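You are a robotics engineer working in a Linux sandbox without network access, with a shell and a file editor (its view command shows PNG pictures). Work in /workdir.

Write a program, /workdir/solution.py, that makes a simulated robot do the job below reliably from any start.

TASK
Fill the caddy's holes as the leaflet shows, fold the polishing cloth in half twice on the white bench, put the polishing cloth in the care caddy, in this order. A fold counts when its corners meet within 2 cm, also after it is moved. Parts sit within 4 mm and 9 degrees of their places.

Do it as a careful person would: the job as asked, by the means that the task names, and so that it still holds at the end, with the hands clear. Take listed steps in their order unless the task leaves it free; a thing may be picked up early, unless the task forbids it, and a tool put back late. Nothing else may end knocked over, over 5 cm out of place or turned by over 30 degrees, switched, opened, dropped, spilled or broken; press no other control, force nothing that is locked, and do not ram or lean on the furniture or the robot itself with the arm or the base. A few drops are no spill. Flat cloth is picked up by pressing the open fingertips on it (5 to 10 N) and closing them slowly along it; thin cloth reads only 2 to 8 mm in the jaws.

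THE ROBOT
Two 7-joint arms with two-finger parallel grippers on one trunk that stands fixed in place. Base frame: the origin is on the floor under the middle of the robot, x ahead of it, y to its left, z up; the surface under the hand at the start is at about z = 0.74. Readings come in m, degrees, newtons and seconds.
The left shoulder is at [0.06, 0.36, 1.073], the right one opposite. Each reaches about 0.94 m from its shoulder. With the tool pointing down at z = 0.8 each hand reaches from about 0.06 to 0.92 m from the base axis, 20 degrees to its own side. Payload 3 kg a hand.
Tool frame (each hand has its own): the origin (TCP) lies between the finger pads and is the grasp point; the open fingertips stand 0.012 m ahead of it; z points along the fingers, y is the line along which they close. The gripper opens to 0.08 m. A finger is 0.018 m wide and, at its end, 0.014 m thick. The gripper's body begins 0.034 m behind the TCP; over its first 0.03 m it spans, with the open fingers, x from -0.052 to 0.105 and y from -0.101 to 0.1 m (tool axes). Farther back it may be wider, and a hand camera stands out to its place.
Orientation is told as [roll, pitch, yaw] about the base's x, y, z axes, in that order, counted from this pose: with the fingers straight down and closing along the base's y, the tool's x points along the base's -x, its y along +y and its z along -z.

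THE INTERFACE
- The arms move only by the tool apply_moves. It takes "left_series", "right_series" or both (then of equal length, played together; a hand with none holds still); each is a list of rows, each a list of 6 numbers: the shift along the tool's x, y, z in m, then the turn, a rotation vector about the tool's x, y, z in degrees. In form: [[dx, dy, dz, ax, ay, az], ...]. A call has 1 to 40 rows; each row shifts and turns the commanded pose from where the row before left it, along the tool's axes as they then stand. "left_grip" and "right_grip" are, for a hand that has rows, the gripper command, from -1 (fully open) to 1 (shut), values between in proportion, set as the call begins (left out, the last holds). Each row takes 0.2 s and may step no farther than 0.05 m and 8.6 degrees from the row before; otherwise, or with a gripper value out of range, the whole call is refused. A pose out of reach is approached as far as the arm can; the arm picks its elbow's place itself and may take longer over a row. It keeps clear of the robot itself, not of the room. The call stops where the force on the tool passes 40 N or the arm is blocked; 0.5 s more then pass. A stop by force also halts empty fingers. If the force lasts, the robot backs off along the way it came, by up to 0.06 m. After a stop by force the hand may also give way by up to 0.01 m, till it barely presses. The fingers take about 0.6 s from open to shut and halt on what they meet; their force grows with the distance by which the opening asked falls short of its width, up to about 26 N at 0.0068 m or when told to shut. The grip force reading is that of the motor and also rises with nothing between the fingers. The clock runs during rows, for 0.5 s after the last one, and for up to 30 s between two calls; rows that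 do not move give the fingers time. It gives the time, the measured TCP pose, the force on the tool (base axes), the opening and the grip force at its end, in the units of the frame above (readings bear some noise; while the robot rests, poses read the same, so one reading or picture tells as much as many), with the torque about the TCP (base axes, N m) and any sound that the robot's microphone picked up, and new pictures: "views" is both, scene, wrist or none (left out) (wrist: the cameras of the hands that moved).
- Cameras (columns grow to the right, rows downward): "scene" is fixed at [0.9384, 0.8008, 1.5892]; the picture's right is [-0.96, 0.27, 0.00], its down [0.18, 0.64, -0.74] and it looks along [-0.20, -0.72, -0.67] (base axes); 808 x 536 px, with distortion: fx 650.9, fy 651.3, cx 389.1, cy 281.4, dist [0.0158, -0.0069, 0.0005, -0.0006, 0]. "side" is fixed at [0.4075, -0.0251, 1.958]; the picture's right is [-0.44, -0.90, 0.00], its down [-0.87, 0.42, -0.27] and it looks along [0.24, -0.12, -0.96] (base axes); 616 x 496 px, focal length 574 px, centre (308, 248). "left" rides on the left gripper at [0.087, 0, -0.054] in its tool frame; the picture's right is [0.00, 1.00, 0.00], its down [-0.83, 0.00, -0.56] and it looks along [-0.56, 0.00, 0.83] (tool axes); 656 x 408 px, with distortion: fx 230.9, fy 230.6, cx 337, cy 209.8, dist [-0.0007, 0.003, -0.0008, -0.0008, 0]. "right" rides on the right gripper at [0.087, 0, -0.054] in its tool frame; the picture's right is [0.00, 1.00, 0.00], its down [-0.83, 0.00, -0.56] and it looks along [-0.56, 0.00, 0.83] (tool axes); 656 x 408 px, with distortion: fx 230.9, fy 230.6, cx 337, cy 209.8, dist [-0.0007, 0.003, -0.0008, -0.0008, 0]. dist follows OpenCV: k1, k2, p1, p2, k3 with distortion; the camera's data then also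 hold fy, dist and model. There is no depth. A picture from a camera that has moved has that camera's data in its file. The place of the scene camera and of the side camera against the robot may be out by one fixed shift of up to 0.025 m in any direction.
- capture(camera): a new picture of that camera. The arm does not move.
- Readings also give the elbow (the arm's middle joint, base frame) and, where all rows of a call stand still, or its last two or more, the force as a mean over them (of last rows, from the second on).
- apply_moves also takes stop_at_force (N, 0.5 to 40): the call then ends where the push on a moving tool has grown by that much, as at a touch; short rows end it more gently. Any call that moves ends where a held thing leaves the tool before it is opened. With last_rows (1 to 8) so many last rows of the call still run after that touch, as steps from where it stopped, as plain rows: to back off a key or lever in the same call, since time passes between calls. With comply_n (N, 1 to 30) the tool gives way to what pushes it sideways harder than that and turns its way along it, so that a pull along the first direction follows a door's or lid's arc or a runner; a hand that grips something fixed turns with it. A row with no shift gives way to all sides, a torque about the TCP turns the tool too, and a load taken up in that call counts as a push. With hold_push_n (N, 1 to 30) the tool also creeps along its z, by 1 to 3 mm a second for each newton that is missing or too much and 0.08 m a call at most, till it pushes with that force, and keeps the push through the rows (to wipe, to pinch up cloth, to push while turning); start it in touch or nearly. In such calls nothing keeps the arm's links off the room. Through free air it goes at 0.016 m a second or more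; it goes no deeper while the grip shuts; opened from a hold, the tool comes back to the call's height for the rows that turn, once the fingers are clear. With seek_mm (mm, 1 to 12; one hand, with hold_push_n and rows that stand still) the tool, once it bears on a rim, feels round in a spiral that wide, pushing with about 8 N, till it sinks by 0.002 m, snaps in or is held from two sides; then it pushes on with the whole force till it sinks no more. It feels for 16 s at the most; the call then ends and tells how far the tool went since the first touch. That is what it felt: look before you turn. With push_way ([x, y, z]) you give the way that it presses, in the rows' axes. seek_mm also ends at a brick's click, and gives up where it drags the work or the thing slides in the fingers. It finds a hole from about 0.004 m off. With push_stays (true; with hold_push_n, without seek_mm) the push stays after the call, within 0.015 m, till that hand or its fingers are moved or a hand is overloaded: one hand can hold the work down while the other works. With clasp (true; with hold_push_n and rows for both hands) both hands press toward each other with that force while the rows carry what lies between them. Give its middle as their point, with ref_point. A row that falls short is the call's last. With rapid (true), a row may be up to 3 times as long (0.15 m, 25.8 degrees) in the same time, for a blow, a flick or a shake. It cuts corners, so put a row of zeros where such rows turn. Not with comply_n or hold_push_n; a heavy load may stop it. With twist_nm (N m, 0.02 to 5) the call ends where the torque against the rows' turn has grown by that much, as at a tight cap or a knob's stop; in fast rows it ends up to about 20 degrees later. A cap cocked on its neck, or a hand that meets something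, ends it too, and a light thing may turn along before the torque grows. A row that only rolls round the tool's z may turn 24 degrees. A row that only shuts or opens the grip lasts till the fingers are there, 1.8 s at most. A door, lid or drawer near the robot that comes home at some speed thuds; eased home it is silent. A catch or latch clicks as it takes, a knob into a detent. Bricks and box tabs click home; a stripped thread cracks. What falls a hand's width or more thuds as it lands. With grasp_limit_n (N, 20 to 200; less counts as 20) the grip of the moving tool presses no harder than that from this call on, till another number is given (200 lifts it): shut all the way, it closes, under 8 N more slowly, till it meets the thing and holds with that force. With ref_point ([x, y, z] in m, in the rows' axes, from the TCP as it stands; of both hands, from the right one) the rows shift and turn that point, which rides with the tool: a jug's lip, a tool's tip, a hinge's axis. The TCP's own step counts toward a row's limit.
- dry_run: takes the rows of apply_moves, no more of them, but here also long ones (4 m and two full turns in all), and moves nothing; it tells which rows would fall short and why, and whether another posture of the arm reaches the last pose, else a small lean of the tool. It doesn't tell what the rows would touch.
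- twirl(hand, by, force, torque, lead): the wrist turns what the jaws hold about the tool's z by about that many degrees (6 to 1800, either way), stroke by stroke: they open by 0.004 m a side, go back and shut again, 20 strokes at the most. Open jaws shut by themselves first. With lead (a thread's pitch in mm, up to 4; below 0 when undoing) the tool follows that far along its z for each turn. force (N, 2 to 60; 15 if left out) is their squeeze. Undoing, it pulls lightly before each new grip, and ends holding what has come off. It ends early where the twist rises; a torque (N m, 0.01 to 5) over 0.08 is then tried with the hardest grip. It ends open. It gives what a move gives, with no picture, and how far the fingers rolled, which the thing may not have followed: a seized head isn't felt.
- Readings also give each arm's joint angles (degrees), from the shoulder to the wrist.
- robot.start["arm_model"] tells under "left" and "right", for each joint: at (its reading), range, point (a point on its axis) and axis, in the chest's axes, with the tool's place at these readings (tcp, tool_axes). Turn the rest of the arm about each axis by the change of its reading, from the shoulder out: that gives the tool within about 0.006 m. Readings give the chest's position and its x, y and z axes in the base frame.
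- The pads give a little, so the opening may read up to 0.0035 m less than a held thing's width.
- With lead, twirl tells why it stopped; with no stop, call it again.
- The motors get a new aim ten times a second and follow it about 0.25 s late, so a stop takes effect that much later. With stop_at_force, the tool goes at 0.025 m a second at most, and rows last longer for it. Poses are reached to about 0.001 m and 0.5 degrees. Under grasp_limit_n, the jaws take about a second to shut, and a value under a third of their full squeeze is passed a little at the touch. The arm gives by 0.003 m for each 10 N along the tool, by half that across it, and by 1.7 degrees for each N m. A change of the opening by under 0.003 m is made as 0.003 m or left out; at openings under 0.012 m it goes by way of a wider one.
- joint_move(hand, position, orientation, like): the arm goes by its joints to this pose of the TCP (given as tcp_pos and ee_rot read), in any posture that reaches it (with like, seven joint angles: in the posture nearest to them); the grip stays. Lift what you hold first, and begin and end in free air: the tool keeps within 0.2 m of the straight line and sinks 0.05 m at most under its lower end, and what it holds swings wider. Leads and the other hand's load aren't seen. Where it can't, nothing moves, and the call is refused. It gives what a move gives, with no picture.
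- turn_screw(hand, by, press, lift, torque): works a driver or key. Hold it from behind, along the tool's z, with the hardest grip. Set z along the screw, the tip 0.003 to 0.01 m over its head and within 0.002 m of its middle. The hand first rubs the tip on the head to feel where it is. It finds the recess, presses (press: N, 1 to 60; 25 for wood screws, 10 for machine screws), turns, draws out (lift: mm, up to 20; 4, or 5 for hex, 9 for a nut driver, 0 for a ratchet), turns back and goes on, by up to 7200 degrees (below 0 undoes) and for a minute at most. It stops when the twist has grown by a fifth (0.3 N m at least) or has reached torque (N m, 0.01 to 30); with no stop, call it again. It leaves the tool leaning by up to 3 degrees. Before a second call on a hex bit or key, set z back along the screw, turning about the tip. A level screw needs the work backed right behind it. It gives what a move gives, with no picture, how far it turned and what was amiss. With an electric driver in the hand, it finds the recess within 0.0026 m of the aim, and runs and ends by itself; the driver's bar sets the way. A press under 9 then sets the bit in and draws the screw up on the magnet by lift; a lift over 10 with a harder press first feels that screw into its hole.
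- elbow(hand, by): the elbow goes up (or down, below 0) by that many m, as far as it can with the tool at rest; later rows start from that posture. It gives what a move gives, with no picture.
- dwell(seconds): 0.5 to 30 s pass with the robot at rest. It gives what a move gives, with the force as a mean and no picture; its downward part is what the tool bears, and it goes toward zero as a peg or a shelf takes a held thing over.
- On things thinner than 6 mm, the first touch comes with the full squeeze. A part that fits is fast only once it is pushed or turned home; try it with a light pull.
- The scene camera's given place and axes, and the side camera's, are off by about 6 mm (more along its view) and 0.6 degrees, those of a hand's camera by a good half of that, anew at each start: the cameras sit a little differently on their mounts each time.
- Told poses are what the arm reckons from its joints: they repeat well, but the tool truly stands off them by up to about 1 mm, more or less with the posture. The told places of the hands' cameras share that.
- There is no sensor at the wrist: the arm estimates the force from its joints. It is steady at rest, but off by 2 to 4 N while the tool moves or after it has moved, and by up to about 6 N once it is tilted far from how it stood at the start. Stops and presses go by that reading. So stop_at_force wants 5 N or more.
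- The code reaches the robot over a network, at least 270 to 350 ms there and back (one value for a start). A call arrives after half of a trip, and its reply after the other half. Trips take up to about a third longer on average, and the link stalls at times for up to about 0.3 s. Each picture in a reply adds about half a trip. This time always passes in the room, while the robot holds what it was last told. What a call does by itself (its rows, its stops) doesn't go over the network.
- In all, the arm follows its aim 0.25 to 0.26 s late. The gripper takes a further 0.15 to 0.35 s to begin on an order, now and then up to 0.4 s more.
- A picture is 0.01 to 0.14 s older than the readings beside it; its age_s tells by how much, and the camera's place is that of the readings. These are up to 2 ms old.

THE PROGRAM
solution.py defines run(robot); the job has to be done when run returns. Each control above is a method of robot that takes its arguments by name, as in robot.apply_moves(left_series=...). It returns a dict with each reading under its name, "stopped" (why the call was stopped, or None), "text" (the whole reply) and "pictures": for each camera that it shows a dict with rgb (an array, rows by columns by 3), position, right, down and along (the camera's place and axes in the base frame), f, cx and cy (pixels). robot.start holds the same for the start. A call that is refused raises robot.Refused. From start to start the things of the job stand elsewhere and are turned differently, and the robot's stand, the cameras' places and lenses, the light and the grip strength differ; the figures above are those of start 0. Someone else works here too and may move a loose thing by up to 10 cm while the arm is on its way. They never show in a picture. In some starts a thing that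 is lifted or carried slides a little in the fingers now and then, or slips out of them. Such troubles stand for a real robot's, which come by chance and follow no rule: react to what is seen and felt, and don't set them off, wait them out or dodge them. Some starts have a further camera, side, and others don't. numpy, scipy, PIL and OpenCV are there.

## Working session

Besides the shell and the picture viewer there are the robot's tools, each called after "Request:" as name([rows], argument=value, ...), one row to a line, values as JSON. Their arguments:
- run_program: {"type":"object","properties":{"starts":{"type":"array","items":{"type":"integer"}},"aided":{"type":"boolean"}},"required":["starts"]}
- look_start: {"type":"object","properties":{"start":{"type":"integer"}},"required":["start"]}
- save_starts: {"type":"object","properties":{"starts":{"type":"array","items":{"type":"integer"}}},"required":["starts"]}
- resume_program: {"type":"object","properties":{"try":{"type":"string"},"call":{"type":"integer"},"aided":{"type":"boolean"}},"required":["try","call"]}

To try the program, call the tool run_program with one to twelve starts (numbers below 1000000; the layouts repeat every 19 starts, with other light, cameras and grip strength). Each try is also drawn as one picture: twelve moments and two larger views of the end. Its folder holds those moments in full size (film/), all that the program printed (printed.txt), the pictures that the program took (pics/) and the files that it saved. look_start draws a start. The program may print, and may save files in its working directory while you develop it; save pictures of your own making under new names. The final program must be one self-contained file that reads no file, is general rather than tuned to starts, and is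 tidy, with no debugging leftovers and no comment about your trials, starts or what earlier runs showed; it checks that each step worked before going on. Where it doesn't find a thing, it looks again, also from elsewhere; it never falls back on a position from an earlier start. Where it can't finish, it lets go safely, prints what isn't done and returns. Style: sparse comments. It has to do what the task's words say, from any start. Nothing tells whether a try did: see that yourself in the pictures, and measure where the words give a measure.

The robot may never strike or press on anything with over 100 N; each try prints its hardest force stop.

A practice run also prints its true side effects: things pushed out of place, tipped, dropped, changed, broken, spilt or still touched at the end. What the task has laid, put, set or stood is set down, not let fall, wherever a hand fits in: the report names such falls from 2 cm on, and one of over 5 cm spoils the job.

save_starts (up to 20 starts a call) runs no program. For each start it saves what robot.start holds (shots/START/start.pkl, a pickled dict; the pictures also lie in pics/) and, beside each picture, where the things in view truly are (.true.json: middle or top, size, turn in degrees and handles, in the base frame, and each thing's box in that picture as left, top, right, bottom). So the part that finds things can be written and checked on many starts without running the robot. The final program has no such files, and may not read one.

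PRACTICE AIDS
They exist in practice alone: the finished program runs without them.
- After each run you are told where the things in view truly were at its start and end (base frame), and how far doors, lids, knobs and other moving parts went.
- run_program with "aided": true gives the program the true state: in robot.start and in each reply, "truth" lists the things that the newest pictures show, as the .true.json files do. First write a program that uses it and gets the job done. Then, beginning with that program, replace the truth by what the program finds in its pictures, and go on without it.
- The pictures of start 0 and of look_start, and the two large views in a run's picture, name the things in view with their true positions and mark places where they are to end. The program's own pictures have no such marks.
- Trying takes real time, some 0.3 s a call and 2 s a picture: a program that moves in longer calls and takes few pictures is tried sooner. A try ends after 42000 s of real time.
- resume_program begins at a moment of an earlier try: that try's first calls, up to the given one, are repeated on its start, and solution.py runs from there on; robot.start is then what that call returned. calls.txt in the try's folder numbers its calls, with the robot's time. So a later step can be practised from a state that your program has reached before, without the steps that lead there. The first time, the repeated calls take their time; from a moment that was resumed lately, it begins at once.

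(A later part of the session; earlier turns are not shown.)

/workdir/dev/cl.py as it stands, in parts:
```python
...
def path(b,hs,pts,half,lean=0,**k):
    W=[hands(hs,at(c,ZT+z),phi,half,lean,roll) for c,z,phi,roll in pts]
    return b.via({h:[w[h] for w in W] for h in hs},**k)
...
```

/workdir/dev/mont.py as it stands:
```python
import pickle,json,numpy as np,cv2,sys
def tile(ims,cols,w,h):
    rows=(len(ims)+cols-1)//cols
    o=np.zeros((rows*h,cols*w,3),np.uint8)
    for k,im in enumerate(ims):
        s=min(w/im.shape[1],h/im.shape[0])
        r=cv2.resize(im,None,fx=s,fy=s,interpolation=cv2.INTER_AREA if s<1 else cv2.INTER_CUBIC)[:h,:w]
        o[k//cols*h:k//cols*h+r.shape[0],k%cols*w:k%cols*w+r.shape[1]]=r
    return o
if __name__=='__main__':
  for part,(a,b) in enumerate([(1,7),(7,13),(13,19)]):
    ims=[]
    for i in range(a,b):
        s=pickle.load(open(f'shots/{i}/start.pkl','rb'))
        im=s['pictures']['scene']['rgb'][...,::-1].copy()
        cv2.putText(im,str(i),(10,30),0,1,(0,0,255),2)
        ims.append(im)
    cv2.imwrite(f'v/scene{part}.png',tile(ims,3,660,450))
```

View /workdir/v/ev0.png

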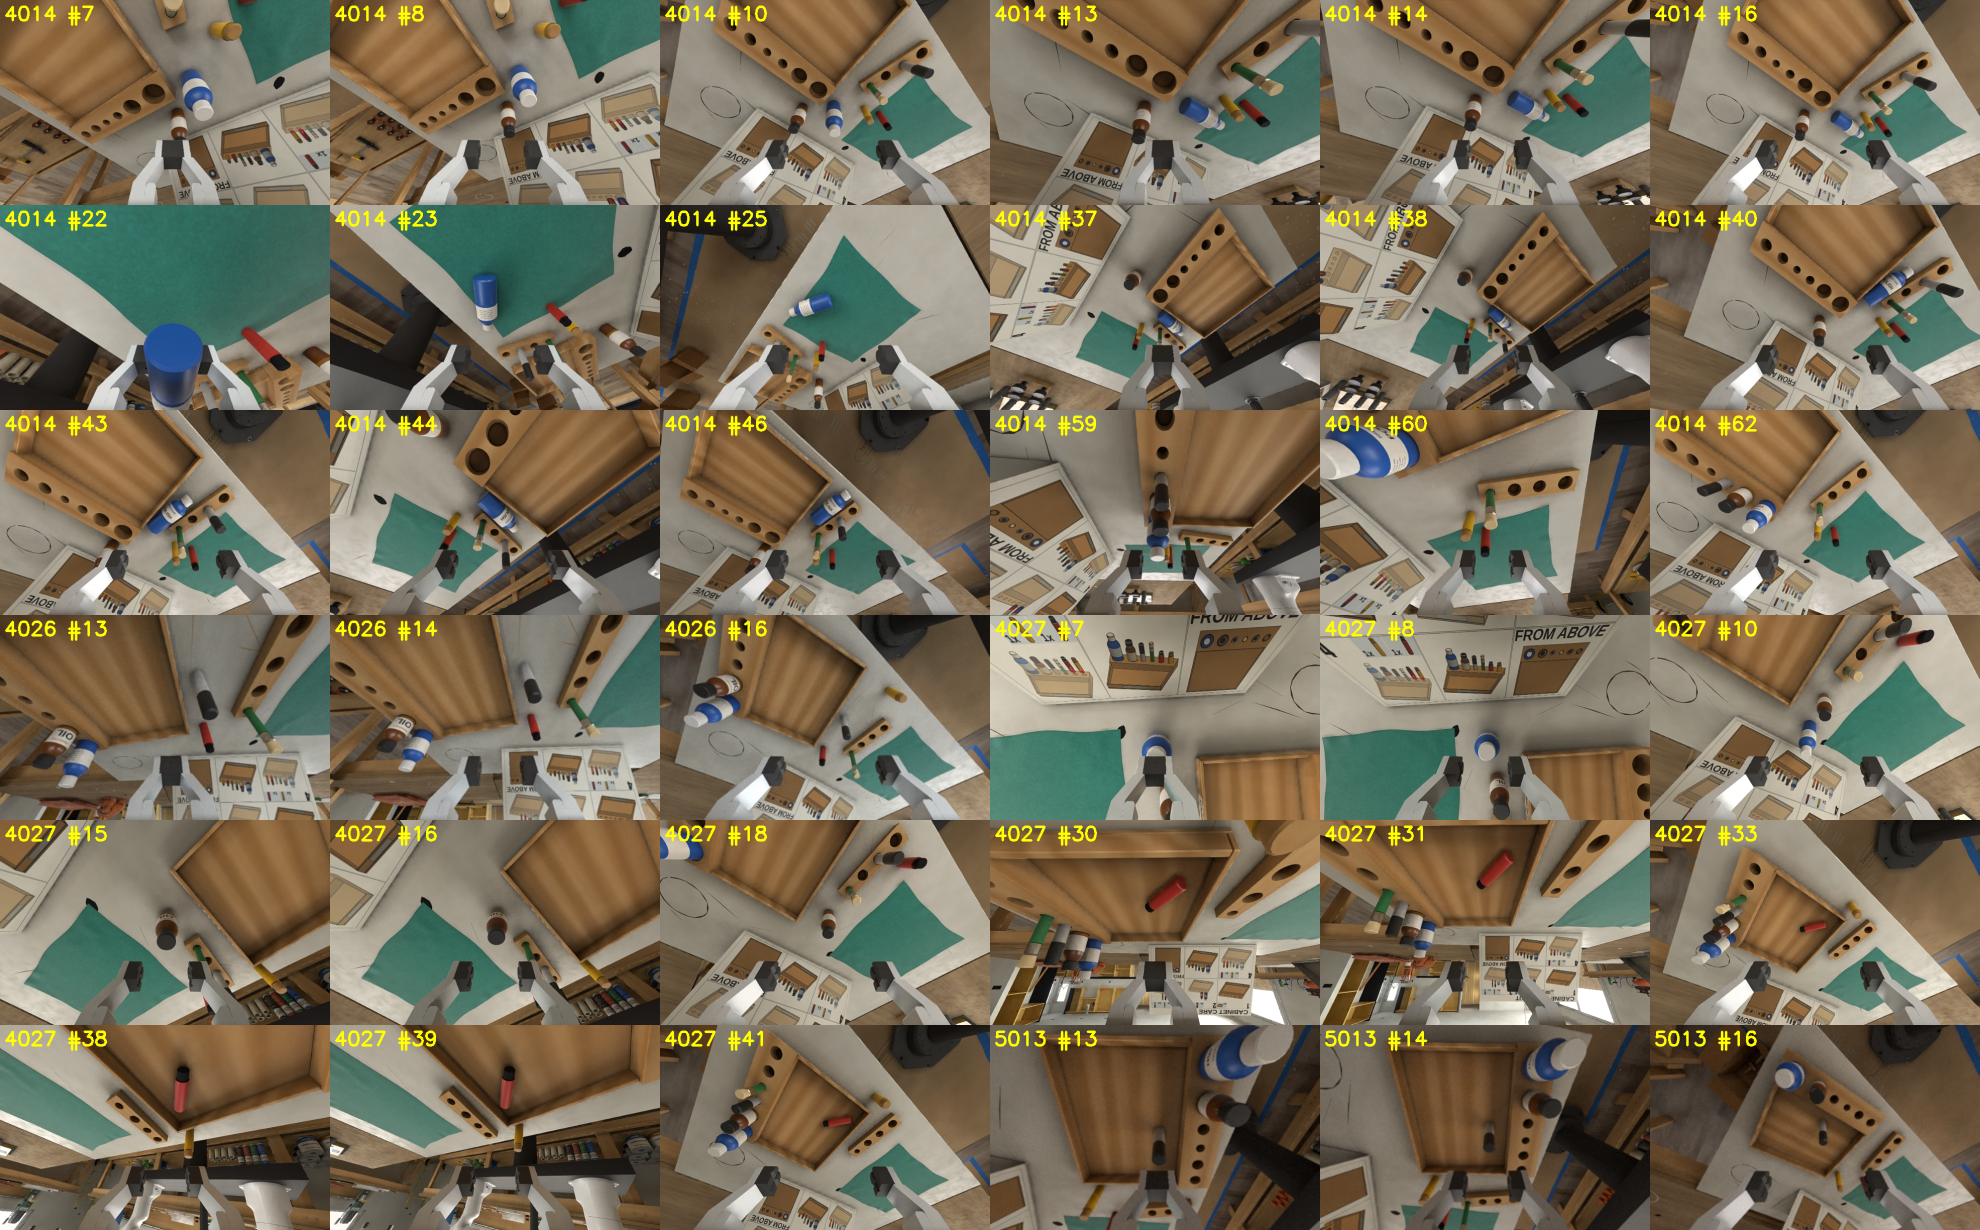

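View /workdir/v/ev1.png

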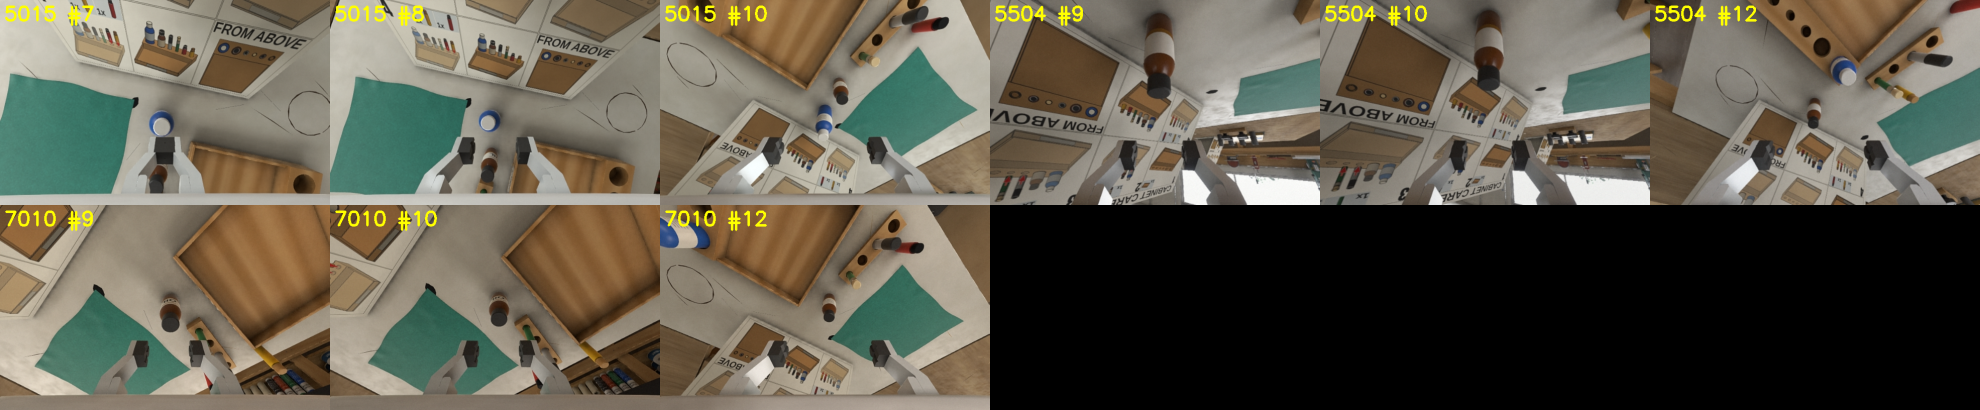

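```bash
cd /workdir; cat > dev/seq.py <<'EOF'
import sys,glob,cv2; sys.path.insert(0,'/workdir/dev')
from mont import tile
ims=[]
for a in sys.argv[1:]:
    run,s,ks=a.split(':'); F=sorted(glob.glob(f'/workdir/runs/{run}_start{s}/pics/*_right.png'))
    for k in ks.split(','):
        im=cv2.imread(F[int(k)]); cv2.putText(im,f'{s} #{k}',(8,40),0,1.3,(0,255,255),3); ims.append(im)
cv2.imwrite('/workdir/v/seq.png',tile(ims,6,330,205))
EOF
python dev/seq.py 041:4016:-12,-11,-10,-9,-8,-7 041:4017:-12,-11,-10,-9,-8,-7 041:4014:3,35,36,48,49,57; md5sum solution.py runs/041_start4009/solution.py runs/042_start7010/solution.py; grep -n "DBG\|#D\|open(\|truth\|pickle\|print(" solution.py; tail -26 solution.py
```

```text
9650b59c76130cbce712dd49011367f8  solution.py
9650b59c76130cbce712dd49011367f8  runs/041_start4009/solution.py
9650b59c76130cbce712dd49011367f8  runs/042_start7010/solution.py
1502:            print(f"Stopped: {trouble}. Not done: {'; '.join(name for name, _ in steps[i:])}.")
            self.drag(spot + off, yaw, spot)
        raise Trouble("the cloth does not lie wholly in the caddy's tray")


def withdraw(job):
    """Lower whatever is still held till it bears on something, let go and take the hands away."""
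    hands = [h for h in HANDS if job.asked[h] == 0]
    if hands:
        job.shift(hands, Z * min(0.0, 0.765 - min(job.pose(h)[0][2] for h in hands)), step=0.01, stop_at_force=6)
        job.release(hands, 0.05)
    for hand in HANDS:
        job.park(hand)


def run(robot):
    job = Folder(robot)
    steps = [("fill the caddy's holes", job.fill), ("fold the cloth once", job.first_fold),
             ("fold the cloth a second time", job.second_fold), ("put the cloth in the caddy", job.lay_in_tray)]
    for i, (_, step) in enumerate(steps):
        try:
            step()
        except Exception as trouble:
            print(f"Stopped: {trouble}. Not done: {'; '.join(name for name, _ in steps[i:])}.")
            break
    with suppress(robot.Refused):
        withdraw(job)
```

View /workdir/v/seq.png

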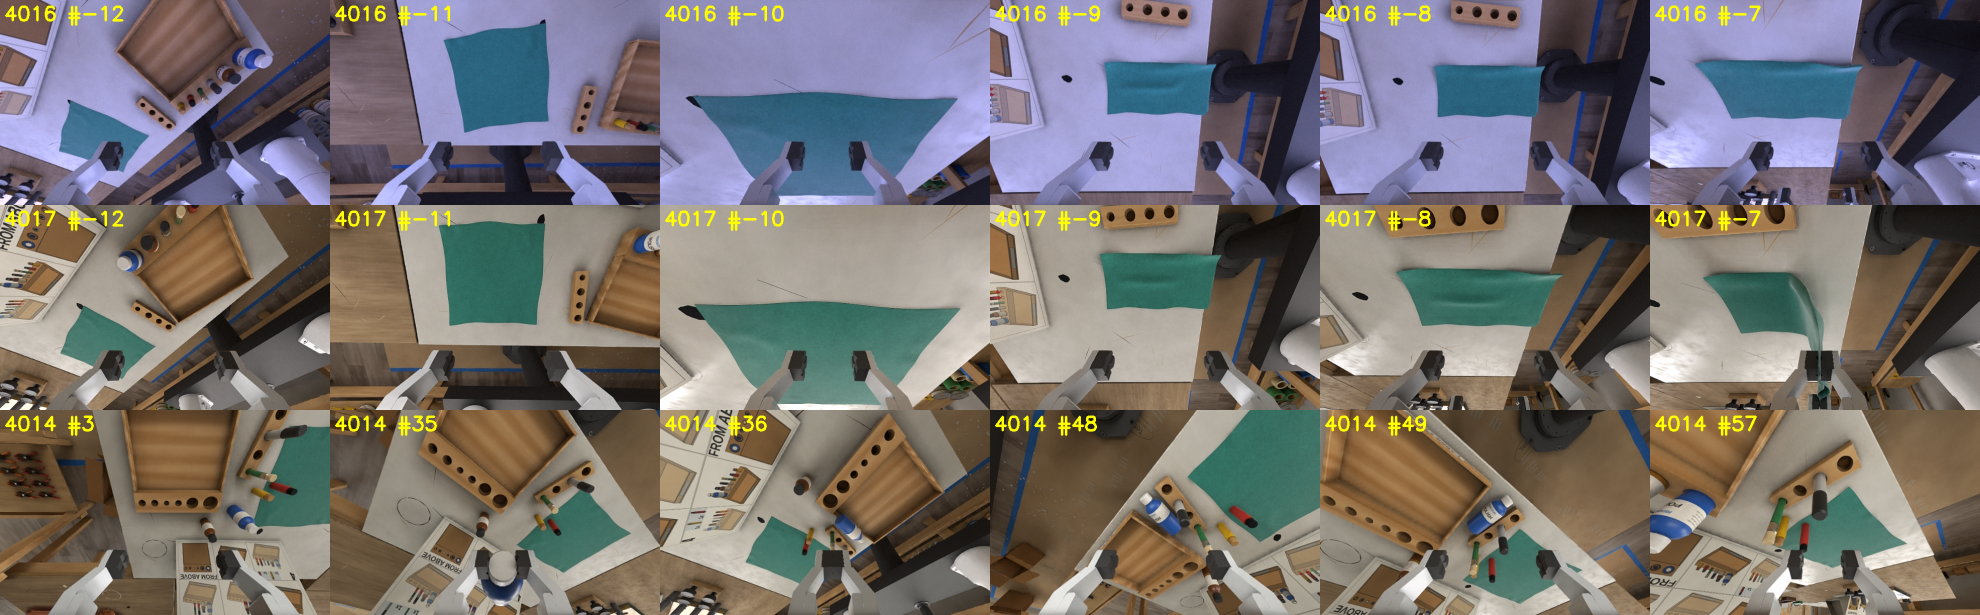

